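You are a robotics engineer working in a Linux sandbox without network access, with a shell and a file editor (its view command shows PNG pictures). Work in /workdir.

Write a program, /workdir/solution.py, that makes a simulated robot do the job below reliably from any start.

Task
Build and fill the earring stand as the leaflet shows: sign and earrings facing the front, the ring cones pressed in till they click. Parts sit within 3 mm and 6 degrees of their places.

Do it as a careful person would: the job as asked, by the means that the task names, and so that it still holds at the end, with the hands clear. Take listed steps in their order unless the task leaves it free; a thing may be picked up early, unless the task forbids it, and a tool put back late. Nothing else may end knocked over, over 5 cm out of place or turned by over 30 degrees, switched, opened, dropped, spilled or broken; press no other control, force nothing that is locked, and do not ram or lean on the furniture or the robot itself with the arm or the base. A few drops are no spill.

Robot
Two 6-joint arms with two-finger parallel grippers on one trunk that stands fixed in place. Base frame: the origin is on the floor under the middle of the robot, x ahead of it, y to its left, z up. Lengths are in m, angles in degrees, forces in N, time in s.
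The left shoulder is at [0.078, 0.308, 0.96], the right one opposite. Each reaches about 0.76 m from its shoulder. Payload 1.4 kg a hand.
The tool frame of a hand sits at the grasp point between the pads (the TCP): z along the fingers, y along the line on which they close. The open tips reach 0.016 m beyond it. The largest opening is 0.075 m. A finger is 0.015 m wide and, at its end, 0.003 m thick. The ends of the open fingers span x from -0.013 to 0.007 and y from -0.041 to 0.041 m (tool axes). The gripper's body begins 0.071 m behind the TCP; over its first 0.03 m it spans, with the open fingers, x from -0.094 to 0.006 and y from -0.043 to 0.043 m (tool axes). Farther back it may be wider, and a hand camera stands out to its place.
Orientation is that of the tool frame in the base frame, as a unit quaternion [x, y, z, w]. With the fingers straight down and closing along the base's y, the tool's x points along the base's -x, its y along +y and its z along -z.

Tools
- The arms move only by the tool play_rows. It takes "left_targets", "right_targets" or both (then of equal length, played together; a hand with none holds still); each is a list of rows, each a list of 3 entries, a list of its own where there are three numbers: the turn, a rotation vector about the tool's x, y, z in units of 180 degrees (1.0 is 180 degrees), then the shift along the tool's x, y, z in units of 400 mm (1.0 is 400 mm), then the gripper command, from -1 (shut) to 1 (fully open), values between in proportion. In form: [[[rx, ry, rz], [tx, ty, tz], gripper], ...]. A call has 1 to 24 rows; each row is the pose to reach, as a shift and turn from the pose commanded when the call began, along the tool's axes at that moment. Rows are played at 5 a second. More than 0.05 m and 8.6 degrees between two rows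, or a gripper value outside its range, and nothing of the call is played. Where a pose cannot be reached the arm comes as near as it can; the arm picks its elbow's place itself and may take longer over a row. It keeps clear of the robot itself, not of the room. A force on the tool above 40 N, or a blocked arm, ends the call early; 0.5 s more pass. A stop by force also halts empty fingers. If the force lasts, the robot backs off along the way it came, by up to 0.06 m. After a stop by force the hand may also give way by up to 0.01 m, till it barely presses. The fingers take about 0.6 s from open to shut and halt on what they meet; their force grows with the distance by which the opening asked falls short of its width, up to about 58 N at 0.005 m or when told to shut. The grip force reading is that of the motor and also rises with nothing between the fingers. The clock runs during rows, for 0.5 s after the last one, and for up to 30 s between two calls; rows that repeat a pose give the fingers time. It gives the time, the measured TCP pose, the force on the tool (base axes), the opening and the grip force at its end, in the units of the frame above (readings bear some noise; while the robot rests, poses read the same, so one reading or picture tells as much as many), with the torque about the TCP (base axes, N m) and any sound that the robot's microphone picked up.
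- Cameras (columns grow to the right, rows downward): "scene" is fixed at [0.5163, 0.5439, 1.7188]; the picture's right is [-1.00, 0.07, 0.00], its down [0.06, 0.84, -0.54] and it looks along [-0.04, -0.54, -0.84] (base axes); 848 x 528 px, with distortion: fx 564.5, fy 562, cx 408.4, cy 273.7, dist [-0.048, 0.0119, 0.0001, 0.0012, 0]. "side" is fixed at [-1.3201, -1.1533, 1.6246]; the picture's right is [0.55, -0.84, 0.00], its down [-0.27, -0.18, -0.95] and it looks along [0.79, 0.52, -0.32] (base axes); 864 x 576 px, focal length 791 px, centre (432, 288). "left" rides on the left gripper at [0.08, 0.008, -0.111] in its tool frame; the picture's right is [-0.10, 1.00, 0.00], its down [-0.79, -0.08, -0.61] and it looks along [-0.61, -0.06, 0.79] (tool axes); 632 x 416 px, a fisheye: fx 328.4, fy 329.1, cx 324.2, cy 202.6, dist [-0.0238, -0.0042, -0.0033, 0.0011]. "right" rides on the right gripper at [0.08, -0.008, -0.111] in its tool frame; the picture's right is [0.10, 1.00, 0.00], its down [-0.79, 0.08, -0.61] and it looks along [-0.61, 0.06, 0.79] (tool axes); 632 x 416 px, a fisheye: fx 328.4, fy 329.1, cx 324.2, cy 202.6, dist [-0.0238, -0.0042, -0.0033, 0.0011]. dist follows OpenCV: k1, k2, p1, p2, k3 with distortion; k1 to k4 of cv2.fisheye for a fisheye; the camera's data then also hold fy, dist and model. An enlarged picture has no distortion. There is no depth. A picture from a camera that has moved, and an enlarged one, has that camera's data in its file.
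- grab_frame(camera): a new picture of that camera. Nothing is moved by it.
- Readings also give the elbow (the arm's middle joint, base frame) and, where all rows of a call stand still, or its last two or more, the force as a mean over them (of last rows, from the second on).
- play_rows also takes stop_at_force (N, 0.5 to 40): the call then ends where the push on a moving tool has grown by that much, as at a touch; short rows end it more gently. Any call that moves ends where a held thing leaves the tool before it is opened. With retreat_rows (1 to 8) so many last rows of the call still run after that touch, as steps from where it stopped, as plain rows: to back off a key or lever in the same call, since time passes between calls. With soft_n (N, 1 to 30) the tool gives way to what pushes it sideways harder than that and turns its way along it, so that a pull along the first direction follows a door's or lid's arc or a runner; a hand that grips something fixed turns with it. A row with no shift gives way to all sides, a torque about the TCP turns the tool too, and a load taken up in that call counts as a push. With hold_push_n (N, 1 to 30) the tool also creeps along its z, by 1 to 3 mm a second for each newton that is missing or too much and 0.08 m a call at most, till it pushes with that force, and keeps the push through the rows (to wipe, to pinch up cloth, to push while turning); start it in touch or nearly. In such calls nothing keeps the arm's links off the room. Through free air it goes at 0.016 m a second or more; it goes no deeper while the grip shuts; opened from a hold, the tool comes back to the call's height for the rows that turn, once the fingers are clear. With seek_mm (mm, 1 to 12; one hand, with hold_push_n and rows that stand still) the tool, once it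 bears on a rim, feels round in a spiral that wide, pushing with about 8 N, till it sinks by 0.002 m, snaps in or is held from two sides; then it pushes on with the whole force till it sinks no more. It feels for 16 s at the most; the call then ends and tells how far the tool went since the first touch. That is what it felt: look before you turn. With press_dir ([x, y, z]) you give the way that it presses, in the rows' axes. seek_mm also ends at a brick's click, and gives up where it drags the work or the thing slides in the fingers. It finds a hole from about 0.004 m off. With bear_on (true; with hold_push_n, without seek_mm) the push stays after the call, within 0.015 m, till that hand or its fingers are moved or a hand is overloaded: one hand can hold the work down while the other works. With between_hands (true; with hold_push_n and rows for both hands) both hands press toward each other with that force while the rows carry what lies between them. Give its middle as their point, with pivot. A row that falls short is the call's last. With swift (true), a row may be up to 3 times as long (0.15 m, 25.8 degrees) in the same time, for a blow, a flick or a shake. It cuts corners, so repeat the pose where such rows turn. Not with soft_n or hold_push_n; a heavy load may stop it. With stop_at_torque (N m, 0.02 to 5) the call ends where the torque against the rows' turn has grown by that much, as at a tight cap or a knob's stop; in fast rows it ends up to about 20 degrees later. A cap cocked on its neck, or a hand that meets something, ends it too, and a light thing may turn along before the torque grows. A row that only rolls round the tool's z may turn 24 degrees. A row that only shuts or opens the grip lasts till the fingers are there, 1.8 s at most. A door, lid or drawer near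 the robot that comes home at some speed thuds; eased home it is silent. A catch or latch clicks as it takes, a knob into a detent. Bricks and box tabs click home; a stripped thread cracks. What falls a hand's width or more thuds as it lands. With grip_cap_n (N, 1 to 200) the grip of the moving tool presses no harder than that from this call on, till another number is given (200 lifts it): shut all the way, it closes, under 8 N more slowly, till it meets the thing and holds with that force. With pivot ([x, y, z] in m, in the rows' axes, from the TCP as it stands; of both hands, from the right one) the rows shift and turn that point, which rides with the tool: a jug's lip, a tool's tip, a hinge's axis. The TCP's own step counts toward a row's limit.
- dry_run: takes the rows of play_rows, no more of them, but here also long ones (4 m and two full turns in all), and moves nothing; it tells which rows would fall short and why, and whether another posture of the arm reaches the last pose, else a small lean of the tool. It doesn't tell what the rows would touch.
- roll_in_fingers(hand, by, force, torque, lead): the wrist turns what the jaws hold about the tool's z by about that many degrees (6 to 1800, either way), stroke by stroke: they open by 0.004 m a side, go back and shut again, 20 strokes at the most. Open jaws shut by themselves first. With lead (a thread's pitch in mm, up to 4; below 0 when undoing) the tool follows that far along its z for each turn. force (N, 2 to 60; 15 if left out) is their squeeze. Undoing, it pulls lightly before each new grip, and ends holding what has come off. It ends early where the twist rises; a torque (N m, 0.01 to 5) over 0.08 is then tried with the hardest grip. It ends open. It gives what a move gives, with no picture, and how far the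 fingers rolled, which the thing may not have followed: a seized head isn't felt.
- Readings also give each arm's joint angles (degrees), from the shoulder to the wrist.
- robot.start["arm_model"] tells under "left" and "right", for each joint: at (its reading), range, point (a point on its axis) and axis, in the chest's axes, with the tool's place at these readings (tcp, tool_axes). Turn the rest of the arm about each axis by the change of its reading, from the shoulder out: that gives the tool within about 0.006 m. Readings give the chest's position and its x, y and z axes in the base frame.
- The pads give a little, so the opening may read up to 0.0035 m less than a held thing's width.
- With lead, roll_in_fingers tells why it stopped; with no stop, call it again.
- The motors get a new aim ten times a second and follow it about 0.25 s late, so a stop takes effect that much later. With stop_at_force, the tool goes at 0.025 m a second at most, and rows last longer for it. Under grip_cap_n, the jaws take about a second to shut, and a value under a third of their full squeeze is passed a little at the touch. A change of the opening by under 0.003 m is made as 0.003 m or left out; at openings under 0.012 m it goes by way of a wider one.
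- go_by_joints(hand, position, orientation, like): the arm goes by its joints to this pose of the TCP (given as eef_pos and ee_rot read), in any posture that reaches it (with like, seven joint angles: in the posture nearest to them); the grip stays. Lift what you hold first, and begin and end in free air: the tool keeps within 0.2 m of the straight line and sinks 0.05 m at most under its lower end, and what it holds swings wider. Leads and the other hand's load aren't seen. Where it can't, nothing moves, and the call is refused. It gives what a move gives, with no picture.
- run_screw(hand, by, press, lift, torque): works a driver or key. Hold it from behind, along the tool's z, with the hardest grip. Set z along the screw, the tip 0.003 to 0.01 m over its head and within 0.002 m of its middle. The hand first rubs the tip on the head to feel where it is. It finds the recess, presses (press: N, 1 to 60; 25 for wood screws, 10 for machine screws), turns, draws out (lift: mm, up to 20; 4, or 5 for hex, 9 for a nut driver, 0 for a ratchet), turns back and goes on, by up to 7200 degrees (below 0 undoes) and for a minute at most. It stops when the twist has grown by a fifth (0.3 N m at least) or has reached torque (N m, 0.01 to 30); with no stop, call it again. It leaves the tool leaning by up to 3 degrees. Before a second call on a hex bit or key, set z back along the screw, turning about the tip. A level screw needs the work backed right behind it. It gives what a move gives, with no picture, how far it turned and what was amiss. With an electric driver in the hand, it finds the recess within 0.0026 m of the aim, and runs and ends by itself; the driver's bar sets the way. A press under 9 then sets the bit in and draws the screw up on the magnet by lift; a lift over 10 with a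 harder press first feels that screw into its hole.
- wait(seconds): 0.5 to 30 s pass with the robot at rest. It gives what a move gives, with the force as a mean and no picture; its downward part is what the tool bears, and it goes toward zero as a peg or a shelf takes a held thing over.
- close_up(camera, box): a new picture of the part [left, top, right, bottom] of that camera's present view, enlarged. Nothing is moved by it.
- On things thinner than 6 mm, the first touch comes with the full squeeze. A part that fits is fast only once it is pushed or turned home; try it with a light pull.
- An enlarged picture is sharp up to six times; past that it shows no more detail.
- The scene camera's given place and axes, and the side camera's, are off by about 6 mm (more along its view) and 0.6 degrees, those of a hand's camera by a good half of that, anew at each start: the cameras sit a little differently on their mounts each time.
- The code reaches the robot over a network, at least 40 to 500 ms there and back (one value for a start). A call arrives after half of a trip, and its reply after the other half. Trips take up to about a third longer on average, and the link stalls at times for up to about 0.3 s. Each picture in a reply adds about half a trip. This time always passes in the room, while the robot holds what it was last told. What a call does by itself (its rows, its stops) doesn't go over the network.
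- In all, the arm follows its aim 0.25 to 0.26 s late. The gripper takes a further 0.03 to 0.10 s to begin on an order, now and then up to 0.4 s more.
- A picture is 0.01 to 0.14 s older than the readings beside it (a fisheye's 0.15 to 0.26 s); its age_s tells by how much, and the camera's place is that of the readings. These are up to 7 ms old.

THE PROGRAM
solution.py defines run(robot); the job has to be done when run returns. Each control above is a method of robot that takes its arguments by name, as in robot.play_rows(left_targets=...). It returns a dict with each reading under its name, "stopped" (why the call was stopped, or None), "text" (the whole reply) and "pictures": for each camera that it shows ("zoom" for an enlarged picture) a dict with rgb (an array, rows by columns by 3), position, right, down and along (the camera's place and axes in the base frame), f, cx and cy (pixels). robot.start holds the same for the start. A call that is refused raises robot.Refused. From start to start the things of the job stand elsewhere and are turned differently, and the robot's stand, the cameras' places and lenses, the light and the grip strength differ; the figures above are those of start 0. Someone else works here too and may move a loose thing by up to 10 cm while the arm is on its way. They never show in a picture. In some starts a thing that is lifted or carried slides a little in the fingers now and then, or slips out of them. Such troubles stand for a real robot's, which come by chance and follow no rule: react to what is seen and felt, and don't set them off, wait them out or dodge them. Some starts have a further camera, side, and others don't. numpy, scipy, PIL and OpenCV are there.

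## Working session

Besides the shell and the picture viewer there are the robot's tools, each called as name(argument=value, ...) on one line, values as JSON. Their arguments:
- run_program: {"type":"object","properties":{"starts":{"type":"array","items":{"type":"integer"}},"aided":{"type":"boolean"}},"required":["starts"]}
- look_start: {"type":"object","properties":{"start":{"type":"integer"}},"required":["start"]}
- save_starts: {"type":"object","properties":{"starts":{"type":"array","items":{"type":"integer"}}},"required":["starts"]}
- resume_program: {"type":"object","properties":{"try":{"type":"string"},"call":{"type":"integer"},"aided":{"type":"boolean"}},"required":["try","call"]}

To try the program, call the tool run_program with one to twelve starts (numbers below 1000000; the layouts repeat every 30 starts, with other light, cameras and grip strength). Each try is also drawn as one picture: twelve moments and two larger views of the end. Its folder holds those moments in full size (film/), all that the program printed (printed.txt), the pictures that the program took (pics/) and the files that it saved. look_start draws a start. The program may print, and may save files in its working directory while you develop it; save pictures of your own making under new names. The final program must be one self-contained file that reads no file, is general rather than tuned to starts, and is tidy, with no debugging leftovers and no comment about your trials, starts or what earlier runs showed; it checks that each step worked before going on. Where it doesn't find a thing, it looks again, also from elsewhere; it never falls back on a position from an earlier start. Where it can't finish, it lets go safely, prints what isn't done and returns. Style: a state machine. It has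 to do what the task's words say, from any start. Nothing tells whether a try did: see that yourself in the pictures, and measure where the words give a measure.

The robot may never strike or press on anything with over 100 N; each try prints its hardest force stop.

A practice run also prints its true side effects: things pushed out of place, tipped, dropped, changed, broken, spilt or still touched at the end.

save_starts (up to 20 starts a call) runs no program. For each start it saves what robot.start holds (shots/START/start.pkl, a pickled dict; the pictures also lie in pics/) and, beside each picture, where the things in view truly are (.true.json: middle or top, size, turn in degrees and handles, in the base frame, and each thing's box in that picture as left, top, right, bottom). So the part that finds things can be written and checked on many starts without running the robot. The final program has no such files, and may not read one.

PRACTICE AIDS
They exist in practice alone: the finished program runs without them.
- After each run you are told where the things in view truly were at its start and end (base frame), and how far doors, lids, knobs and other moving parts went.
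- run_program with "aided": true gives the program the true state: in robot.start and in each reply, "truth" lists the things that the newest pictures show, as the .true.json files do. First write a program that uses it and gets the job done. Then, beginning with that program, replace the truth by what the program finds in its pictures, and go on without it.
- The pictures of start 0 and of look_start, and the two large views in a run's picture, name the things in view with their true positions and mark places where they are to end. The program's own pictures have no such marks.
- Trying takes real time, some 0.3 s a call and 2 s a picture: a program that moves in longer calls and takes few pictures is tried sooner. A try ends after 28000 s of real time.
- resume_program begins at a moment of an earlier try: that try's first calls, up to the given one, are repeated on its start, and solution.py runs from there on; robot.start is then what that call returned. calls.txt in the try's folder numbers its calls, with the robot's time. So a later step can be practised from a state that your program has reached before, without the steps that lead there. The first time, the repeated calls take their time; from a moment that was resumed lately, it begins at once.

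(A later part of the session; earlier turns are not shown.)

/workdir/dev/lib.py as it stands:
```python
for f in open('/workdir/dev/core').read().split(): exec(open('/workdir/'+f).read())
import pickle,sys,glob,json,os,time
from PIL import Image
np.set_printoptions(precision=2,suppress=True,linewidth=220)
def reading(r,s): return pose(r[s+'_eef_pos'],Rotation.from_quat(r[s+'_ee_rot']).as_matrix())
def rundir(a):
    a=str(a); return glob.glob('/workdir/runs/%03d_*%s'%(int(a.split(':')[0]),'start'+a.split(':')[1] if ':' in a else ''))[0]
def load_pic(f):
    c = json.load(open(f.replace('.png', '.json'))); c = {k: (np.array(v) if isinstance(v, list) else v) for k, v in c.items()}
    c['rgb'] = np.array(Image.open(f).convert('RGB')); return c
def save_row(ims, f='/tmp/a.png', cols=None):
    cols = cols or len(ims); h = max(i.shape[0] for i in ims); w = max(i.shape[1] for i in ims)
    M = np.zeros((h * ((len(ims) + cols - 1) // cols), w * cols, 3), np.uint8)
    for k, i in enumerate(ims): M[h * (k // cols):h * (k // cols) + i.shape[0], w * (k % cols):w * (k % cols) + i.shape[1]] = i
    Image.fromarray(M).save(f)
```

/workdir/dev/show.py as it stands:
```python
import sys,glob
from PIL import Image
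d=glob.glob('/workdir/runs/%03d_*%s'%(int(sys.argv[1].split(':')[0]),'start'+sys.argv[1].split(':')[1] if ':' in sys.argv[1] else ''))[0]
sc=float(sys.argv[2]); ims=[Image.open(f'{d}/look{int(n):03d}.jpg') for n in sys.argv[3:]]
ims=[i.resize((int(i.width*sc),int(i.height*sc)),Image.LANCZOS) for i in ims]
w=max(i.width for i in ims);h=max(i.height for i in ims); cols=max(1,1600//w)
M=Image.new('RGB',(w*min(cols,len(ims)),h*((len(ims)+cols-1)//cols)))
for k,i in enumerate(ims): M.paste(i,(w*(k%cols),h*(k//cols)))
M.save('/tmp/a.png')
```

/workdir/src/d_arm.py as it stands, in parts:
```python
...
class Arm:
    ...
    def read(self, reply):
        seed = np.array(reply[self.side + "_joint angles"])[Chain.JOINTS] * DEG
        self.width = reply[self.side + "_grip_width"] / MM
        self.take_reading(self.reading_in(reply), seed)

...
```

run_program(starts=[70,78,81,89,75,80,83,85,64,67,61,63], aided=true)

```text
start 70: the program ran to its end; ended at 1852 s after 937 calls; force stops 0; side effects: none; picture: runs/026_start70/film.png
truly, at the start (base frame, m): stepped cheek middle [0.538, 0.29, 0.843], turned -90.0 degrees; stepped cheek middle [0.538, 0.345, 0.843], turned -90.0 degrees; slotted card rail middle [0.294, 0.352, 0.748], turned -90.0 degrees; slotted card rail middle [0.352, 0.066, 0.763], turned -90.0 degrees; slotted card rail middle [0.385, -0.165, 0.763], turned -90.0 degrees; earring sign middle [0.525, 0.455, 0.777], turned 0.0 degrees; red earring card middle [0.472, -0.239, 0.783], turned -90.0 degrees; blue earring card middle [0.472, -0.167, 0.783], turned -90.0 degrees; green earring card middle [0.472, -0.095, 0.783], turned -90.0 degrees; green earring card middle [0.527, -0.095, 0.783], turned -90.0 degrees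; red earring card middle [0.527, -0.239, 0.783], turned -90.0 degrees; blue earring card middle [0.527, -0.167, 0.783], turned -90.0 degrees; blue earring card middle [0.582, -0.167, 0.783], turned -90.0 degrees; green earring card middle [0.582, -0.095, 0.783], turned -90.0 degrees; red earring card middle [0.582, -0.239, 0.783], turned -90.0 degrees; ring cone middle [0.505, 0.4, 0.787], turned -90.0 degrees
truly, at the end (base frame, m): stepped cheek middle [0.445, -0.018, 0.847], turned -88.0 degrees; stepped cheek middle [0.439, 0.178, 0.847], turned -88.0 degrees; slotted card rail middle [0.389, 0.078, 0.794], turned 92.0 degrees; slotted card rail middle [0.465, 0.08, 0.85], turned 92.0 degrees; slotted card rail middle [0.427, 0.079, 0.822], turned -88.0 degrees; earring sign middle [0.498, 0.082, 0.928], turned -88.0 degrees; red earring card middle [0.463, 0.018, 0.878], turned -88.0 degrees; blue earring card middle [0.46, 0.141, 0.878], turned -88.0 degrees; green earring card middle [0.461, 0.079, 0.878], turned -88.0 degrees; green earring card middle [0.421, 0.141, 0.85], turned -88.0 degrees; red earring card middle [0.423, 0.078, 0.85], turned -88.0 degrees; blue earring card middle [0.428, 0.016, 0.85], turned -88.0 degrees; blue earring card middle [0.385, 0.077, 0.822], turned -88.0 degrees; green earring card middle [0.39, 0.016, 0.822], turned -88.0 degrees; red earring card middle [0.384, 0.139, 0.822], turned -88.0 degrees; ring cone middle [0.388, 0.481, 0.782], turned -90.0 degrees
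fetch: the rail lies otherwise than it did
fit_in: the left hand does not get to its place
plan: no grip serves for the blue card of the middle row
plan: no grip serves for the blue card of the middle row
plan: no grip serves for the blue card of the middle row
plan: no grip serves for the blue card of the middle row
plan: no grip serves for the blue card of the middle row
Not done: blue card of the middle row, right ring cone, left ring cone.

start 78: the program ran to its end; ended at 1635 s after 898 calls; force stops 0; side effects: none; picture: runs/026_start78/film.png
truly, at the start (base frame, m): stepped cheek middle [0.488, 0.14, 0.843], turned -90.0 degrees; stepped cheek middle [0.488, 0.195, 0.843], turned -90.0 degrees; slotted card rail middle [0.32, 0.215, 0.763], turned -90.0 degrees; slotted card rail middle [0.302, -0.109, 0.763], turned 85.0 degrees; slotted card rail middle [0.482, -0.484, 0.748], turned -9.0 degrees; earring sign middle [0.475, 0.305, 0.777], turned 0.0 degrees; red earring card middle [0.422, -0.389, 0.783], turned -90.0 degrees; blue earring card middle [0.422, -0.317, 0.783], turned -90.0 degrees; green earring card middle [0.422, -0.245, 0.783], turned -90.0 degrees; green earring card middle [0.477, -0.245, 0.783], turned -90.0 degrees; red earring card middle [0.477, -0.389, 0.783], turned -90.0 degrees; blue earring card middle [0.477, -0.317, 0.783], turned -90.0 degrees; blue earring card middle [0.532, -0.317, 0.783], turned -90.0 degrees; green earring card middle [0.532, -0.245, 0.783], turned -90.0 degrees; red earring card middle [0.532, -0.389, 0.783], turned -90.0 degrees; ring cone middle [0.455, 0.25, 0.787], turned -90.0 degrees
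truly, at the end (base frame, m): stepped cheek middle [0.448, -0.125, 0.847], turned -92.0 degrees; stepped cheek middle [0.457, 0.071, 0.847], turned -93.0 degrees; slotted card rail middle [0.438, -0.026, 0.822], turned -92.0 degrees; slotted card rail middle [0.476, -0.028, 0.85], turned -92.0 degrees; slotted card rail middle [0.399, -0.024, 0.794], turned 87.0 degrees; earring sign middle [0.508, -0.029, 0.928], turned -93.0 degrees; red earring card middle [0.469, -0.09, 0.878], turned -92.0 degrees; blue earring card middle [0.475, 0.033, 0.878], turned -92.0 degrees; green earring card middle [0.472, -0.028, 0.878], turned -92.0 degrees; green earring card middle [0.437, 0.035, 0.85], turned -92.0 degrees; red earring card middle [0.434, -0.027, 0.85], turned -92.0 degrees; blue earring card middle [0.431, -0.088, 0.85], turned -92.0 degrees; blue earring card middle [0.396, -0.025, 0.822], turned -93.0 degrees; green earring card middle [0.393, -0.087, 0.822], turned -93.0 degrees; red earring card middle [0.398, 0.037, 0.822], turned -93.0 degrees; ring cone middle [0.355, -0.108, 0.792], turned -93.0 degrees
The earring stand is built and filled.

start 81: the program ran to its end; ended at 1155 s after 577 calls; force stops 0; side effects: none; picture: runs/026_start81/film.png
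truly, at the start (base frame, m): stepped cheek middle [0.538, 0.19, 0.843], turned -90.0 degrees; stepped cheek middle [0.538, 0.245, 0.843], turned -90.0 degrees; slotted card rail middle [0.37, 0.265, 0.763], turned -90.0 degrees; slotted card rail middle [0.375, 0.0, 0.763], turned -90.0 degrees; slotted card rail middle [0.405, -0.426, 0.748], turned -175.0 degrees; earring sign middle [0.525, 0.355, 0.777], turned 0.0 degrees; red earring card middle [0.472, -0.339, 0.783], turned -90.0 degrees; blue earring card middle [0.472, -0.267, 0.783], turned -90.0 degrees; green earring card middle [0.472, -0.195, 0.783], turned -90.0 degrees; green earring card middle [0.527, -0.195, 0.783], turned -90.0 degrees; red earring card middle [0.527, -0.339, 0.783], turned -90.0 degrees; blue earring card middle [0.527, -0.267, 0.783], turned -90.0 degrees; blue earring card middle [0.582, -0.267, 0.783], turned -90.0 degrees; green earring card middle [0.582, -0.195, 0.783], turned -90.0 degrees; red earring card middle [0.582, -0.339, 0.783], turned -90.0 degrees; ring cone middle [0.505, 0.3, 0.787], turned -90.0 degrees
truly, at the end (base frame, m): stepped cheek middle [0.441, -0.093, 0.847], turned -94.0 degrees; stepped cheek middle [0.455, 0.102, 0.847], turned -94.0 degrees; slotted card rail middle [0.433, 0.005, 0.822], turned -94.0 degrees; slotted card rail middle [0.471, 0.003, 0.85], turned -94.0 degrees; slotted card rail middle [0.396, 0.008, 0.794], turned -94.0 degrees; earring sign middle [0.37, 0.379, 0.773], turned 0.0 degrees; red earring card middle [0.472, -0.339, 0.783], turned -90.0 degrees; blue earring card middle [0.472, -0.267, 0.783], turned -90.0 degrees; green earring card middle [0.472, -0.195, 0.783], turned -90.0 degrees; green earring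 card middle [0.527, -0.195, 0.783], turned -90.0 degrees; red earring card middle [0.527, -0.339, 0.783], turned -90.0 degrees; blue earring card middle [0.527, -0.267, 0.783], turned -90.0 degrees; blue earring card middle [0.582, -0.267, 0.783], turned -90.0 degrees; green earring card middle [0.582, -0.195, 0.783], turned -90.0 degrees; red earring card middle [0.582, -0.339, 0.783], turned -90.0 degrees; ring cone middle [0.505, 0.3, 0.787], turned -90.0 degrees
fit_in: the cheek is not where it was
survey: a cheek is not found
survey: a cheek is not found
survey: a cheek is not found
survey: a cheek is not found
survey: a cheek is not found
Not done: right cheek, left cheek, top rail, middle rail, bottom rail, sign, red card of the top row, green card of the top row, blue card of the top row, blue card of the middle row, red card of the middle row, green card of the middle row, green card of the bottom row, blue card of the bottom row, red card of the bottom row, right ring cone, left ring cone.

start 89: the program ran to its end; ended at 1494 s after 867 calls; force stops 0; side effects: none; picture: runs/026_start89/film.png
truly, at the start (base frame, m): stepped cheek middle [0.538, 0.19, 0.843], turned -90.0 degrees; stepped cheek middle [0.538, 0.245, 0.843], turned -90.0 degrees; slotted card rail middle [0.37, 0.265, 0.763], turned -90.0 degrees; slotted card rail middle [0.375, 0.0, 0.763], turned -90.0 degrees; slotted card rail middle [0.433, -0.425, 0.748], turned 4.0 degrees; earring sign middle [0.525, 0.355, 0.777], turned 0.0 degrees; red earring card middle [0.472, -0.339, 0.783], turned -90.0 degrees; blue earring card middle [0.472, -0.267, 0.783], turned -90.0 degrees; green earring card middle [0.472, -0.195, 0.783], turned -90.0 degrees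; green earring card middle [0.527, -0.195, 0.783], turned -90.0 degrees; red earring card middle [0.527, -0.339, 0.783], turned -90.0 degrees; blue earring card middle [0.527, -0.267, 0.783], turned -90.0 degrees; blue earring card middle [0.582, -0.267, 0.783], turned -90.0 degrees; green earring card middle [0.582, -0.195, 0.783], turned -90.0 degrees; red earring card middle [0.582, -0.339, 0.783], turned -90.0 degrees; ring cone middle [0.505, 0.3, 0.787], turned -90.0 degrees
truly, at the end (base frame, m): stepped cheek middle [0.444, -0.086, 0.847], turned -91.0 degrees; stepped cheek middle [0.45, 0.109, 0.847], turned -92.0 degrees; slotted card rail middle [0.432, 0.012, 0.822], turned -92.0 degrees; slotted card rail middle [0.471, 0.011, 0.85], turned -92.0 degrees; slotted card rail middle [0.394, 0.013, 0.794], turned 88.0 degrees; earring sign middle [0.503, 0.01, 0.928], turned -92.0 degrees; red earring card middle [0.465, -0.052, 0.878], turned -92.0 degrees; blue earring card middle [0.469, 0.072, 0.878], turned -92.0 degrees; green earring card middle [0.467, 0.01, 0.878], turned -92.0 degrees; green earring card middle [0.433, 0.074, 0.85], turned -92.0 degrees; red earring card middle [0.429, 0.012, 0.85], turned -92.0 degrees; blue earring card middle [0.428, -0.05, 0.85], turned -92.0 degrees; blue earring card middle [0.394, 0.012, 0.822], turned -92.0 degrees; green earring card middle [0.389, -0.049, 0.822], turned -92.0 degrees; red earring card middle [0.396, 0.074, 0.822], turned -92.0 degrees; ring cone middle [0.351, -0.07, 0.792], turned -93.0 degrees
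fetch: the rail lies otherwise than it did
The earring stand is built and filled.

start 75: the program ran to its end; ended at 1658 s after 903 calls; force stops 0; side effects: none; picture: runs/026_start75/film.png
truly, at the start (base frame, m): stepped cheek middle [0.538, 0.24, 0.843], turned -90.0 degrees; stepped cheek middle [0.538, 0.295, 0.843], turned -90.0 degrees; slotted card rail middle [0.37, 0.315, 0.763], turned -90.0 degrees; slotted card rail middle [0.375, 0.05, 0.763], turned -90.0 degrees; slotted card rail middle [0.426, -0.364, 0.762], turned 95.0 degrees; earring sign middle [0.525, 0.405, 0.777], turned 0.0 degrees; red earring card middle [0.472, -0.289, 0.783], turned -90.0 degrees; blue earring card middle [0.472, -0.217, 0.783], turned -90.0 degrees; green earring card middle [0.472, -0.145, 0.783], turned -90.0 degrees; green earring card middle [0.527, -0.145, 0.783], turned -90.0 degrees; red earring card middle [0.527, -0.289, 0.783], turned -90.0 degrees; blue earring card middle [0.527, -0.217, 0.783], turned -90.0 degrees; blue earring card middle [0.582, -0.217, 0.783], turned -90.0 degrees; green earring card middle [0.582, -0.145, 0.783], turned -90.0 degrees; red earring card middle [0.582, -0.289, 0.783], turned -90.0 degrees; ring cone middle [0.505, 0.35, 0.787], turned -90.0 degrees
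truly, at the end (base frame, m): stepped cheek middle [0.443, -0.072, 0.847], turned -91.0 degrees; stepped cheek middle [0.448, 0.124, 0.847], turned -91.0 degrees; slotted card rail middle [0.431, 0.026, 0.822], turned -91.0 degrees; slotted card rail middle [0.469, 0.025, 0.85], turned -91.0 degrees; slotted card rail middle [0.393, 0.027, 0.794], turned -92.0 degrees; earring sign middle [0.501, 0.025, 0.928], turned -91.0 degrees; red earring card middle [0.463, -0.036, 0.878], turned -91.0 degrees; blue earring card middle [0.467, 0.087, 0.878], turned -91.0 degrees; green earring card middle [0.465, 0.025, 0.878], turned -91.0 degrees; green earring card middle [0.428, 0.088, 0.85], turned -91.0 degrees; red earring card middle [0.427, 0.026, 0.85], turned -91.0 degrees; blue earring card middle [0.426, -0.036, 0.85], turned -91.0 degrees; blue earring card middle [0.389, 0.027, 0.822], turned -92.0 degrees; green earring card middle [0.387, -0.035, 0.822], turned -92.0 degrees; red earring card middle [0.391, 0.089, 0.822], turned -92.0 degrees; ring cone middle [0.35, -0.057, 0.792], turned -90.0 degrees
fetch: the card has slid in the fingers
The earring stand is built and filled.

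start 80: the program ran to its end; ended at 854 s after 435 calls; force stops 0; side effects: none; picture: runs/026_start80/film.png
truly, at the start (base frame, m): stepped cheek middle [0.538, 0.09, 0.843], turned -90.0 degrees; stepped cheek middle [0.538, 0.145, 0.843], turned -90.0 degrees; slotted card rail middle [0.37, 0.165, 0.763], turned -90.0 degrees; slotted card rail middle [0.354, -0.15, 0.763], turned -118.0 degrees; slotted card rail middle [0.43, -0.502, 0.763], turned 98.0 degrees; earring sign middle [0.525, 0.255, 0.777], turned 0.0 degrees; red earring card middle [0.472, -0.439, 0.783], turned -90.0 degrees; blue earring card middle [0.472, -0.367, 0.783], turned -90.0 degrees; green earring card middle [0.472, -0.295, 0.783], turned -90.0 degrees; green earring card middle [0.527, -0.295, 0.783], turned -90.0 degrees; red earring card middle [0.527, -0.439, 0.783], turned -90.0 degrees; blue earring card middle [0.527, -0.367, 0.783], turned -90.0 degrees; blue earring card middle [0.582, -0.367, 0.783], turned -90.0 degrees; green earring card middle [0.582, -0.295, 0.783], turned -90.0 degrees; red earring card middle [0.582, -0.439, 0.783], turned -90.0 degrees; ring cone middle [0.505, 0.2, 0.787], turned -90.0 degrees
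truly, at the end (base frame, m): stepped cheek middle [0.451, -0.173, 0.847], turned -92.0 degrees; stepped cheek middle [0.458, 0.023, 0.847], turned -92.0 degrees; slotted card rail middle [0.477, -0.075, 0.85], turned -92.0 degrees; slotted card rail middle [0.44, -0.074, 0.822], turned 88.0 degrees; slotted card rail middle [0.401, -0.073, 0.794], turned -92.0 degrees; earring sign middle [0.525, 0.255, 0.777], turned 0.0 degrees; red earring card middle [0.472, -0.439, 0.783], turned -90.0 degrees; blue earring card middle [0.472, -0.367, 0.783], turned -90.0 degrees; green earring card middle [0.472, -0.295, 0.783], turned -90.0 degrees; green earring card middle [0.527, -0.295, 0.783], turned -90.0 degrees; red earring card middle [0.527, -0.439, 0.783], turned -90.0 degrees; blue earring card middle [0.527, -0.367, 0.783], turned -90.0 degrees; blue earring card middle [0.582, -0.367, 0.783], turned -90.0 degrees; green earring card middle [0.582, -0.295, 0.783], turned -90.0 degrees; red earring card middle [0.582, -0.439, 0.783], turned -90.0 degrees; ring cone middle [0.505, 0.2, 0.787], turned -90.0 degrees
plan: no grip serves for the sign
plan: no grip serves for the sign
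plan: no grip serves for the sign
plan: no grip serves for the sign
plan: no grip serves for the sign
plan: no grip serves for the sign
Not done: sign, red card of the top row, green card of the top row, blue card of the top row, blue card of the middle row, red card of the middle row, green card of the middle row, green card of the bottom row, blue card of the bottom row, red card of the bottom row, right ring cone, left ring cone.

start 83: the program ran to its end; ended at 1575 s after 846 calls; force stops 0; side effects: none; picture: runs/026_start83/film.png
truly, at the start (base frame, m): stepped cheek middle [0.538, 0.19, 0.843], turned -90.0 degrees; stepped cheek middle [0.538, 0.245, 0.843], turned -90.0 degrees; slotted card rail middle [0.389, 0.182, 0.763], turned 79.0 degrees; slotted card rail middle [0.37, -0.117, 0.763], turned -107.0 degrees; slotted card rail middle [0.44, -0.414, 0.759], turned -170.0 degrees; earring sign middle [0.525, 0.355, 0.777], turned 0.0 degrees; red earring card middle [0.472, -0.339, 0.783], turned -90.0 degrees; blue earring card middle [0.472, -0.267, 0.783], turned -90.0 degrees; green earring card middle [0.472, -0.195, 0.783], turned -90.0 degrees; green earring card middle [0.527, -0.195, 0.783], turned -90.0 degrees; red earring card middle [0.527, -0.339, 0.783], turned -90.0 degrees; blue earring card middle [0.527, -0.267, 0.783], turned -90.0 degrees; blue earring card middle [0.582, -0.267, 0.783], turned -90.0 degrees; green earring card middle [0.582, -0.195, 0.783], turned -90.0 degrees; red earring card middle [0.582, -0.339, 0.783], turned -90.0 degrees; ring cone middle [0.505, 0.3, 0.787], turned -90.0 degrees
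truly, at the end (base frame, m): stepped cheek middle [0.443, -0.087, 0.847], turned -91.0 degrees; stepped cheek middle [0.447, 0.109, 0.847], turned -91.0 degrees; slotted card rail middle [0.43, 0.011, 0.822], turned 89.0 degrees; slotted card rail middle [0.468, 0.011, 0.85], turned 89.0 degrees; slotted card rail middle [0.392, 0.012, 0.794], turned -91.0 degrees; earring sign middle [0.501, 0.011, 0.928], turned -91.0 degrees; red earring card middle [0.464, -0.051, 0.878], turned -91.0 degrees; blue earring card middle [0.466, 0.072, 0.878], turned -91.0 degrees; green earring card middle [0.464, 0.01, 0.878], turned -91.0 degrees; green earring card middle [0.428, 0.073, 0.85], turned -91.0 degrees; red earring card middle [0.427, 0.011, 0.85], turned -91.0 degrees; blue earring card middle [0.426, -0.051, 0.85], turned -91.0 degrees; blue earring card middle [0.388, 0.011, 0.822], turned -91.0 degrees; green earring card middle [0.387, -0.05, 0.822], turned -91.0 degrees; red earring card middle [0.39, 0.074, 0.822], turned -91.0 degrees; ring cone middle [0.492, 0.343, 0.778], turned 55.0 degrees
fit_in: the cheek has slid in the fingers
fetch: the left arm fell short: stopped in row 8 (left hand): the held thing left the tool; the commanded pose is now the measured one
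survey: a ring cone is not found
survey: a ring cone is not found
survey: a ring cone is not found
survey: a ring cone is not found
survey: a ring cone is not found
Not done: right ring cone, left ring cone.

start 85: the program ran to its end; ended at 1592 s after 868 calls; force stops 0; side effects: none; picture: runs/026_start85/film.png
truly, at the start (base frame, m): stepped cheek middle [0.538, 0.19, 0.843], turned -90.0 degrees; stepped cheek middle [0.538, 0.245, 0.843], turned -90.0 degrees; slotted card rail middle [0.37, 0.265, 0.763], turned -90.0 degrees; slotted card rail middle [0.375, 0.0, 0.763], turned -90.0 degrees; slotted card rail middle [0.477, -0.415, 0.759], turned -13.0 degrees; earring sign middle [0.525, 0.355, 0.777], turned 0.0 degrees; red earring card middle [0.472, -0.339, 0.783], turned -90.0 degrees; blue earring card middle [0.472, -0.267, 0.783], turned -90.0 degrees; green earring card middle [0.472, -0.195, 0.783], turned -90.0 degrees; green earring card middle [0.527, -0.195, 0.783], turned -90.0 degrees; red earring card middle [0.527, -0.339, 0.783], turned -90.0 degrees; blue earring card middle [0.527, -0.267, 0.783], turned -90.0 degrees; blue earring card middle [0.582, -0.267, 0.783], turned -90.0 degrees; green earring card middle [0.582, -0.195, 0.783], turned -90.0 degrees; red earring card middle [0.582, -0.339, 0.783], turned -90.0 degrees; ring cone middle [0.505, 0.3, 0.787], turned -90.0 degrees
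truly, at the end (base frame, m): stepped cheek middle [0.444, -0.083, 0.847], turned -92.0 degrees; stepped cheek middle [0.45, 0.112, 0.847], turned -92.0 degrees; slotted card rail middle [0.432, 0.015, 0.822], turned -92.0 degrees; slotted card rail middle [0.47, 0.014, 0.85], turned -92.0 degrees; slotted card rail middle [0.394, 0.016, 0.794], turned 88.0 degrees; earring sign middle [0.503, 0.013, 0.928], turned -92.0 degrees; red earring card middle [0.464, -0.048, 0.878], turned -92.0 degrees; blue earring card middle [0.468, 0.076, 0.878], turned -92.0 degrees; green earring card middle [0.466, 0.013, 0.878], turned -92.0 degrees; green earring card middle [0.43, 0.077, 0.85], turned -92.0 degrees; red earring card middle [0.428, 0.015, 0.85], turned -92.0 degrees; blue earring card middle [0.426, -0.047, 0.85], turned -92.0 degrees; blue earring card middle [0.39, 0.015, 0.822], turned -92.0 degrees; green earring card middle [0.389, -0.047, 0.822], turned -92.0 degrees; red earring card middle [0.392, 0.077, 0.822], turned -92.0 degrees; ring cone middle [0.505, 0.3, 0.787], turned -103.0 degrees
fetch: the rail is not where it was
fetch: the left arm fell short: stopped in row 7 (left hand): the held thing left the tool; the commanded pose is now the measured one
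survey: a ring cone is not found
survey: a ring cone is not found
survey: a ring cone is not found
survey: a ring cone is not found
survey: a ring cone is not found
Not done: right ring cone, left ring cone.

start 64: the program ran to its end; ended at 1333 s after 742 calls; force stops 0; side effects: none; picture: runs/026_start64/film.png
truly, at the start (base frame, m): stepped cheek middle [0.438, 0.14, 0.843], turned -90.0 degrees; stepped cheek middle [0.438, 0.195, 0.843], turned -90.0 degrees; slotted card rail middle [0.225, 0.243, 0.763], turned 74.0 degrees; slotted card rail middle [0.275, -0.05, 0.763], turned -90.0 degrees; slotted card rail middle [0.279, -0.337, 0.763], turned 85.0 degrees; earring sign middle [0.425, 0.305, 0.777], turned 0.0 degrees; red earring card middle [0.372, -0.389, 0.783], turned -90.0 degrees; blue earring card middle [0.372, -0.317, 0.783], turned -90.0 degrees; green earring card middle [0.372, -0.245, 0.783], turned -90.0 degrees; green earring card middle [0.427, -0.245, 0.783], turned -90.0 degrees; red earring card middle [0.427, -0.389, 0.783], turned -90.0 degrees; blue earring card middle [0.427, -0.317, 0.783], turned -90.0 degrees; blue earring card middle [0.482, -0.317, 0.783], turned -90.0 degrees; green earring card middle [0.482, -0.245, 0.783], turned -90.0 degrees; red earring card middle [0.482, -0.389, 0.783], turned -90.0 degrees; ring cone middle [0.405, 0.25, 0.787], turned -90.0 degrees
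truly, at the end (base frame, m): stepped cheek middle [0.449, -0.148, 0.847], turned -90.0 degrees; stepped cheek middle [0.449, 0.048, 0.847], turned -90.0 degrees; slotted card rail middle [0.396, -0.05, 0.794], turned 90.0 degrees; slotted card rail middle [0.472, -0.05, 0.85], turned -90.0 degrees; slotted card rail middle [0.434, -0.05, 0.822], turned -90.0 degrees; earring sign middle [0.505, -0.049, 0.928], turned -90.0 degrees; red earring card middle [0.468, -0.112, 0.878], turned -90.0 degrees; blue earring card middle [0.469, 0.012, 0.878], turned -90.0 degrees; green earring card middle [0.469, -0.05, 0.878], turned -90.0 degrees; green earring card middle [0.431, 0.011, 0.85], turned -90.0 degrees; red earring card middle [0.43, -0.051, 0.85], turned -90.0 degrees; blue earring card middle [0.43, -0.112, 0.85], turned -90.0 degrees; blue earring card middle [0.393, -0.051, 0.822], turned -90.0 degrees; green earring card middle [0.393, -0.113, 0.822], turned -90.0 degrees; red earring card middle [0.393, 0.011, 0.822], turned -90.0 degrees; ring cone middle [0.356, -0.135, 0.792], turned -91.0 degrees
fetch: the rail lies otherwise than it did
The earring stand is built and filled.

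start 67: the program ran to its end; ended at 1335 s after 739 calls; force stops 0; side effects: none; picture: runs/026_start67/film.png
truly, at the start (base frame, m): stepped cheek middle [0.538, 0.09, 0.843], turned -90.0 degrees; stepped cheek middle [0.538, 0.145, 0.843], turned -90.0 degrees; slotted card rail middle [0.542, 0.294, 0.763], turned 1.0 degrees; slotted card rail middle [0.375, -0.1, 0.763], turned -90.0 degrees; slotted card rail middle [0.414, -0.424, 0.763], turned 78.0 degrees; earring sign middle [0.525, 0.255, 0.777], turned 0.0 degrees; red earring card middle [0.472, -0.439, 0.783], turned -90.0 degrees; blue earring card middle [0.472, -0.367, 0.783], turned -90.0 degrees; green earring card middle [0.472, -0.295, 0.783], turned -90.0 degrees; green earring card middle [0.527, -0.295, 0.783], turned -90.0 degrees; red earring card middle [0.527, -0.439, 0.783], turned -90.0 degrees; blue earring card middle [0.527, -0.367, 0.783], turned -90.0 degrees; blue earring card middle [0.582, -0.367, 0.783], turned -90.0 degrees; green earring card middle [0.582, -0.295, 0.783], turned -90.0 degrees; red earring card middle [0.582, -0.439, 0.783], turned -90.0 degrees; ring cone middle [0.505, 0.2, 0.787], turned -90.0 degrees
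truly, at the end (base frame, m): stepped cheek middle [0.413, -0.174, 0.847], turned -95.0 degrees; stepped cheek middle [0.43, 0.022, 0.847], turned -95.0 degrees; slotted card rail middle [0.369, -0.072, 0.794], turned -95.0 degrees; slotted card rail middle [0.444, -0.078, 0.85], turned 85.0 degrees; slotted card rail middle [0.407, -0.075, 0.822], turned -95.0 degrees; earring sign middle [0.477, -0.081, 0.928], turned -95.0 degrees; red earring card middle [0.435, -0.14, 0.878], turned -95.0 degrees; blue earring card middle [0.493, -0.025, 0.775], turned -95.0 degrees; green earring card middle [0.44, -0.078, 0.878], turned -95.0 degrees; green earring card middle [0.375, -0.442, 0.755], turned -91.0 degrees; red earring card middle [0.403, -0.074, 0.85], turned -95.0 degrees; blue earring card middle [0.398, -0.136, 0.85], turned -95.0 degrees; blue earring card middle [0.541, -0.374, 0.783], turned -93.0 degrees; green earring card middle [0.545, -0.302, 0.783], turned -93.0 degrees; red earring card middle [0.537, -0.446, 0.783], turned -93.0 degrees; ring cone middle [0.498, 0.196, 0.787], turned -93.0 degrees
fit_in: the card has slid in the fingers
fit_in: the card has slid in the fingers
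fit_in: the card has slid in the fingers
fit_in: the base is not where it was
survey: a base is not found
survey: a base is not found
survey: the hand camera's picture does not match the bench
Not done: right cheek, left cheek, top rail, middle rail, bottom rail, sign, red card of the top row, green card of the top row, blue card of the top row, blue card of the middle row, red card of the middle row, green card of the middle row, green card of the bottom row, blue card of the bottom row, red card of the bottom row, right ring cone, left ring cone.

start 61: the program ran to its end; ended at 914 s after 512 calls; force stops 0; side effects: none; picture: runs/026_start61/film.png
truly, at the start (base frame, m): stepped cheek middle [0.538, 0.19, 0.843], turned -90.0 degrees; stepped cheek middle [0.538, 0.245, 0.843], turned -90.0 degrees; slotted card rail middle [0.328, 0.007, 0.763], turned -90.0 degrees; slotted card rail middle [0.375, 0.0, 0.763], turned -90.0 degrees; slotted card rail middle [0.385, -0.265, 0.763], turned -90.0 degrees; earring sign middle [0.525, 0.355, 0.777], turned 0.0 degrees; red earring card middle [0.472, -0.339, 0.783], turned -90.0 degrees; blue earring card middle [0.472, -0.267, 0.783], turned -90.0 degrees; green earring card middle [0.472, -0.195, 0.783], turned -90.0 degrees; green earring card middle [0.527, -0.195, 0.783], turned -90.0 degrees; red earring card middle [0.527, -0.339, 0.783], turned -90.0 degrees; blue earring card middle [0.527, -0.267, 0.783], turned -90.0 degrees; blue earring card middle [0.582, -0.267, 0.783], turned -90.0 degrees; green earring card middle [0.582, -0.195, 0.783], turned -90.0 degrees; red earring card middle [0.582, -0.339, 0.783], turned -90.0 degrees; ring cone middle [0.505, 0.3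, 0.787], turned -90.0 degrees
truly, at the end (base frame, m): stepped cheek middle [0.414, -0.089, 0.847], turned -95.0 degrees; stepped cheek middle [0.429, 0.107, 0.847], turned -95.0 degrees; slotted card rail middle [0.407, 0.01, 0.822], turned -95.0 degrees; slotted card rail middle [0.444, 0.007, 0.85], turned -95.0 degrees; slotted card rail middle [0.369, 0.013, 0.794], turned -95.0 degrees; earring sign middle [0.478, 0.005, 0.928], turned -95.0 degrees; red earring card middle [0.434, 0.033, 0.775], turned -166.0 degrees; blue earring card middle [0.359, -0.18, 0.755], turned -94.0 degrees; green earring card middle [0.442, 0.023, 0.882], turned -100.0 degrees; green earring card middle [0.495, -0.203, 0.783], turned -93.0 degrees; red earring card middle [0.487, -0.347, 0.783], turned -93.0 degrees; blue earring card middle [0.491, -0.275, 0.783], turned -93.0 degrees; blue earring card middle [0.546, -0.278, 0.783], turned -93.0 degrees; green earring card middle [0.55, -0.206, 0.783], turned -93.0 degrees; red earring card middle [0.542, -0.35, 0.783], turned -93.0 degrees; ring cone middle [0.499, 0.292, 0.787], turned -93.0 degrees
fit_in: the hand camera's picture does not match the bench
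survey: the hand camera's picture does not match the bench
survey: the hand camera's picture does not match the bench
survey: the hand camera's picture does not match the bench
survey: the hand camera's picture does not match the bench
survey: the hand camera's picture does not match the bench
Not done: blue card of the top row, blue card of the middle row, red card of the middle row, green card of the middle row, green card of the bottom row, blue card of the bottom row, red card of the bottom row, right ring cone, left ring cone.

start 63: the program ran to its end; ended at 1630 s after 896 calls; force stops 0; side effects: none; picture: runs/026_start63/film.png
truly, at the start (base frame, m): stepped cheek middle [0.538, 0.24, 0.843], turned -90.0 degrees; stepped cheek middle [0.538, 0.295, 0.843], turned -90.0 degrees; slotted card rail middle [0.37, 0.315, 0.763], turned -90.0 degrees; slotted card rail middle [0.375, 0.05, 0.763], turned -90.0 degrees; slotted card rail middle [0.407, -0.276, 0.763], turned 107.0 degrees; earring sign middle [0.525, 0.405, 0.777], turned 0.0 degrees; red earring card middle [0.472, -0.289, 0.783], turned -90.0 degrees; blue earring card middle [0.472, -0.217, 0.783], turned -90.0 degrees; green earring card middle [0.472, -0.145, 0.783], turned -90.0 degrees; green earring card middle [0.527, -0.145, 0.783], turned -90.0 degrees; red earring card middle [0.527, -0.289, 0.783], turned -90.0 degrees; blue earring card middle [0.527, -0.217, 0.783], turned -90.0 degrees; blue earring card middle [0.582, -0.217, 0.783], turned -90.0 degrees; green earring card middle [0.582, -0.145, 0.783], turned -90.0 degrees; red earring card middle [0.582, -0.289, 0.783], turned -90.0 degrees; ring cone middle [0.505, 0.35, 0.787], turned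 -90.0 degrees
truly, at the end (base frame, m): stepped cheek middle [0.449, -0.069, 0.847], turned -88.0 degrees; stepped cheek middle [0.443, 0.127, 0.847], turned -88.0 degrees; slotted card rail middle [0.431, 0.028, 0.822], turned -88.0 degrees; slotted card rail middle [0.469, 0.03, 0.85], turned -88.0 degrees; slotted card rail middle [0.392, 0.027, 0.794], turned 92.0 degrees; earring sign middle [0.502, 0.032, 0.928], turned -88.0 degrees; red earring card middle [0.467, -0.033, 0.878], turned -88.0 degrees; blue earring card middle [0.463, 0.091, 0.878], turned -88.0 degrees; green earring card middle [0.465, 0.029, 0.878], turned -88.0 degrees; green earring card middle [0.428, 0.09, 0.85], turned -88.0 degrees; red earring card middle [0.427, 0.028, 0.85], turned -88.0 degrees; blue earring card middle [0.429, -0.034, 0.85], turned -88.0 degrees; blue earring card middle [0.392, 0.027, 0.822], turned -88.0 degrees; green earring card middle [0.394, -0.035, 0.822], turned -88.0 degrees; red earring card middle [0.39, 0.088, 0.822], turned -88.0 degrees; ring cone middle [0.355, -0.059, 0.792], turned -89.0 degrees
fit_in: the rail has slid in the fingers
fetch: the card has slid in the fingers
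The earring stand is built and filled.
```

```bash
cd /workdir; grep -v -E '~cand|~review|hover' runs/026_start61/log.txt | tail -32 | cut -c1-260
```

```text
[426]      look090 r 0.71/933 cam 1.3 0.5 card 0.83/63 moved 0.3 0.1 0.7s
[429]      look091 r 0.69/1066 cam 1.3 0.2 card 0.87/85 moved 0.3 0.1 0.7s
[431]    grip 43.6 [ 0.1  0.4 -0.3] [-0.2 -0.2  0.3]
[434]      look092 r 0.70/1079 cam 1.0 0.1 card 0.89/113 moved 1.9 1.1 0.7s
[437]      look093 r 0.75/1212 cam 2.3 0.4 card 0.90/113 moved 0.2 0.1 base 0.76/715 moved 0.4 0.2 cheek 0.80/27 moved 0.1 0.5 cheek 0.62/74 moved 0.3 0.2 rail 0.81/410 moved 0.4 0.6 1.0s
[440]      look094 r 0.75/1407 cam 0.9 0.3 card 0.88/113 moved 0.2 0.1 base 0.76/985 moved 0.1 0.2 cheek 0.77/67 moved 0.1 0.6 cheek 0.71/93 moved 0.4 0.3 rail 0.77/384 moved 0.4 0.2 1.1s
[443]      look095 r 0.76/1426 cam 0.7 0.1 card 0.88/113 moved 0.0 0.1 base 0.78/1004 moved 0.3 0.0 cheek 0.78/68 moved 0.2 0.1 cheek 0.72/97 moved 0.1 0.1 rail 0.79/414 moved 0.2 0.1 0.3s
[454]      look096 r 0.76/1374 cam 1.1 0.2 card 0.91/66 moved 0.2 0.0 base 0.76/1120 moved 0.5 0.4 cheek 0.85/61 moved 0.2 0.2 cheek 0.71/87 moved 0.2 0.1 rail 0.72/436 moved 0.6 0.8 0.9s
[454]    [-3.8 -0.1 11.1] [-3.  -0.2 10.9] [0.4 0.5 9. ] [1.6 0.2 6.9] [0.9 0.2 0.2] [-0.7  0.7 -0.1]
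      pressed [ 0.1 -1.   0.1] [ 0.4 -0.6  0.5]
[459]      look097 r 0.73/1176 cam 1.1 0.1 base 0.74/915 moved 0.3 0.2 cheek 0.80/53 moved 0.1 0.4 cheek 0.72/93 moved 0.2 0.1 rail 0.74/465 moved 0.3 0.2 card 0.88/88 moved 1.3 0.2 0.9s
[459]    sits green card of the top row [-1.1 -0.7  0. ] [ 0.2 -0.2  0. ]
[459]    ===== fit_in card right [ 0.77  0.   -0.64] [476.6  78.  848.9] [-4.  0. 47.]
[462]      look098 r 0.71/806 cam 0.3 0.3 card 0.85/55 moved 0.6 0.1 0.7s
[465]      look099 r 0.61/1160 cam 1.1 0.2 card 0.80/93 moved 0.5 0.2 0.8s
[468]      look100 r 0.72/1180 cam 0.5 0.2 card 0.88/93 moved 0.4 0.1 0.8s
[470]    grip 43.6 [ 0.   0.2 -0.2] [ 0.  -0.1  0.1]
[473]      look101 r 0.60/1055 cam 8.9 0.3 card 0.76/71 moved 7.2 2.4 0.6s
[479]      look102 r 0.30/1062 cam 0.2 0.1 card 0.33/115 moved 0.0 0.0 base 0.27/613 moved 0.0 0.0 cheek 0.24/17 moved 0.0 0.0 cheek 0.43/144 moved 0.0 0.0 rail 0.21/282 moved 0.0 0.0 3.0s
[479]    TROUBLE the hand camera's picture does not match the bench [0. 0. 0.] [0. 0. 0.]
[484]      look103 r 0.29/669 cam 0.5 0.1  1.9s
[484]    TROUBLE the hand camera's picture does not match the bench [0. 0. 0.] [0. 0. 0.]
[489]      look104 r 0.29/681 cam 0.3 0.1  1.9s
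[489]    TROUBLE the hand camera's picture does not match the bench [0. 0. 0.] [0. 0. 0.]
[494]      look105 r 0.29/683 cam 0.4 0.1  1.8s
[494]    TROUBLE the hand camera's picture does not match the bench [0. 0. 0.] [0. 0. 0.]
[499]      look106 r 0.28/672 cam 0.4 0.1  1.9s
[499]    TROUBLE the hand camera's picture does not match the bench [0. 0. 0.] [0. 0. 0.]
[504]      look107 r 0.28/669 cam 0.2 0.0  1.7s
[504]    TROUBLE the hand camera's picture does not match the bench [0. 0. 0.] [0. 0. 0.]
[512] END ['blue card of the top row', 'blue card of the middle row', 'red card of the middle row', 'green card of the middle row', 'green card of the bottom row', 'blue card of the bottom row', 'red card of the bottom row', 'right ring cone', 'left ring cone'
[512] ['red', 'blue', 'green', 'red', 'blue', 'green', 'red', 'blue', 'green']
```

View /workdir/runs/026_start61/film.png

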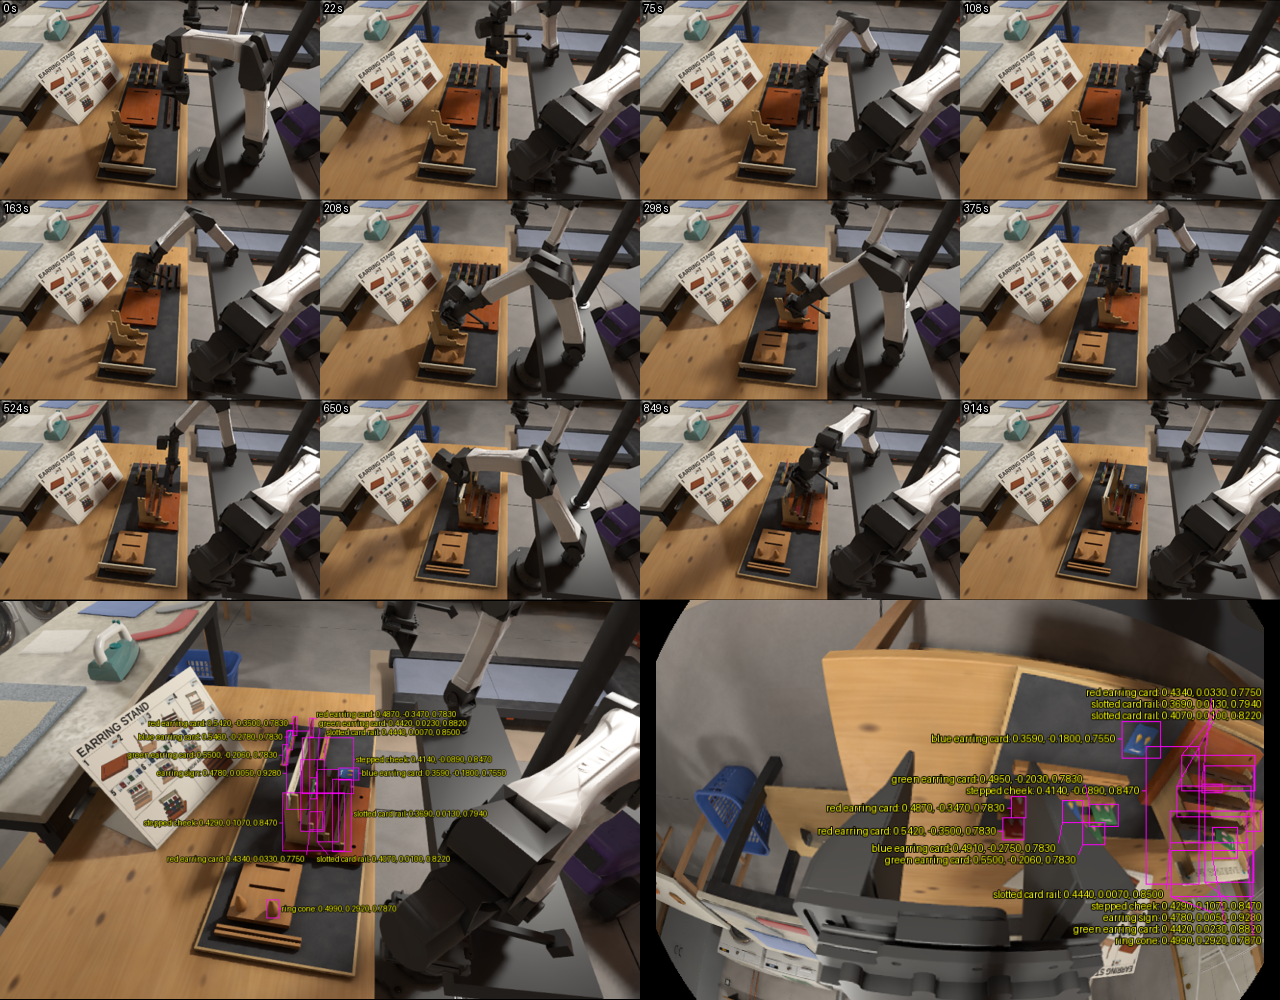

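```bash
cd /workdir; python3 dev/calls.py 26:61 463 480 | cut -c1-220; cat > dev/truth.py <<'E'
exec(open('/workdir/dev/lib.py').read())
log=pickle.load(open(rundir(sys.argv[1])+'/log.pkl','rb')); a,b=int(sys.argv[2]),int(sys.argv[3]); pat=sys.argv[4]; last=None
for i,(n,kw,r) in enumerate(log):
    if a<=i<=b and 'truth' in r:
        s=' | '.join('%s %s y%.0f t%s'%(t['name'].split()[0],(np.array(t['centre'])*1000).round().astype(int),t['yaw'],t.get('tilt')) for t in r['truth'] if any(p in t['name'] for p in pat.split(',')))
        if s!=last: print(i,n,s)
        last=s
E
python3 dev/truth.py 26:61 463 480 blue,cone; python3 dev/show.py 26:61 0.62 100 101 102
```

```text
463 r 19 read [ 473.  -265.7  840.8] cmd-read [-0.84 -1.33 -3.61 -0.08  0.27 -0.06] F [-0.8, 0.3, 2.5] w 53.5  
466 r 19 read [ 471.  -266.9  835.7] cmd-read [-0.9  -0.72 -3.54 -0.22  0.38  0.28] F [-0.7, 0.0, 1.3] w 53.5  
469 r 9 read [ 471.1 -266.7  802.9] cmd-read [-1.91 -0.9  -3.72 -0.11  0.24  0.12] F [-0.9, 0.5, 1.4] w 53.5  
470 r 4 read [ 470.3 -267.   802.2] cmd-read [-1.11 -0.6  -3.02 -0.21  0.39  0.07] F [-0.2, 0.1, 1.1] w 43.6  
471 r 8 read [ 455.5 -268.3  807.6] cmd-read [14.12  0.75 21.61  0.05 -4.49  0.21] F [3.4, 0.3, -6.9] w 43.6  
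474 r 24 read [426.9  78.3 960.7] cmd-read [ 2.82  0.   -1.97 -0.13  0.56 -0.12] F [-3.9, -5.6, -2.5] w 43.6  
475 r 5 read [469.2  74.5 959.5] cmd-read [ 2.08 -0.75 -2.39 -0.16  0.39 -0.03] F [-1.3, -2.1, -0.8] w 43.6  
480 l 3 read [ 232.8  468.  1015.6] cmd-read [ 1.5   0.7   0.8   0.23 -0.24 -0.09] F [-0.6, -0.1, -0.7] w 20.9  
463 play_rows blue [ 472 -267  783] y-90 t2 | blue [ 527 -267  783] y-90 t2 | blue [ 582 -267  783] y-90 t2 | ring [505 300 787] y-90 t0
471 play_rows blue [ 459 -269  785] y-91 t6 | blue [ 515 -270  783] y-91 t2 | blue [ 570 -271  783] y-91 t2 | ring [503 298 787] y-91 t0
473 close_up blue [ 459 -269  786] y-91 t6 | blue [ 515 -270  783] y-91 t2 | blue [ 570 -271  783] y-91 t2 | ring [503 298 787] y-91 t0
474 play_rows blue [432  79 936] y-95 t9 | blue [ 491 -275  783] y-93 t2 | blue [ 546 -278  783] y-93 t2 | ring [499 292 787] y-93 t0
475 play_rows blue [474  76 935] y-95 t8 | blue [ 491 -275  783] y-93 t2 | blue [ 546 -278  783] y-93 t2 | ring [499 292 787] y-93 t0
```

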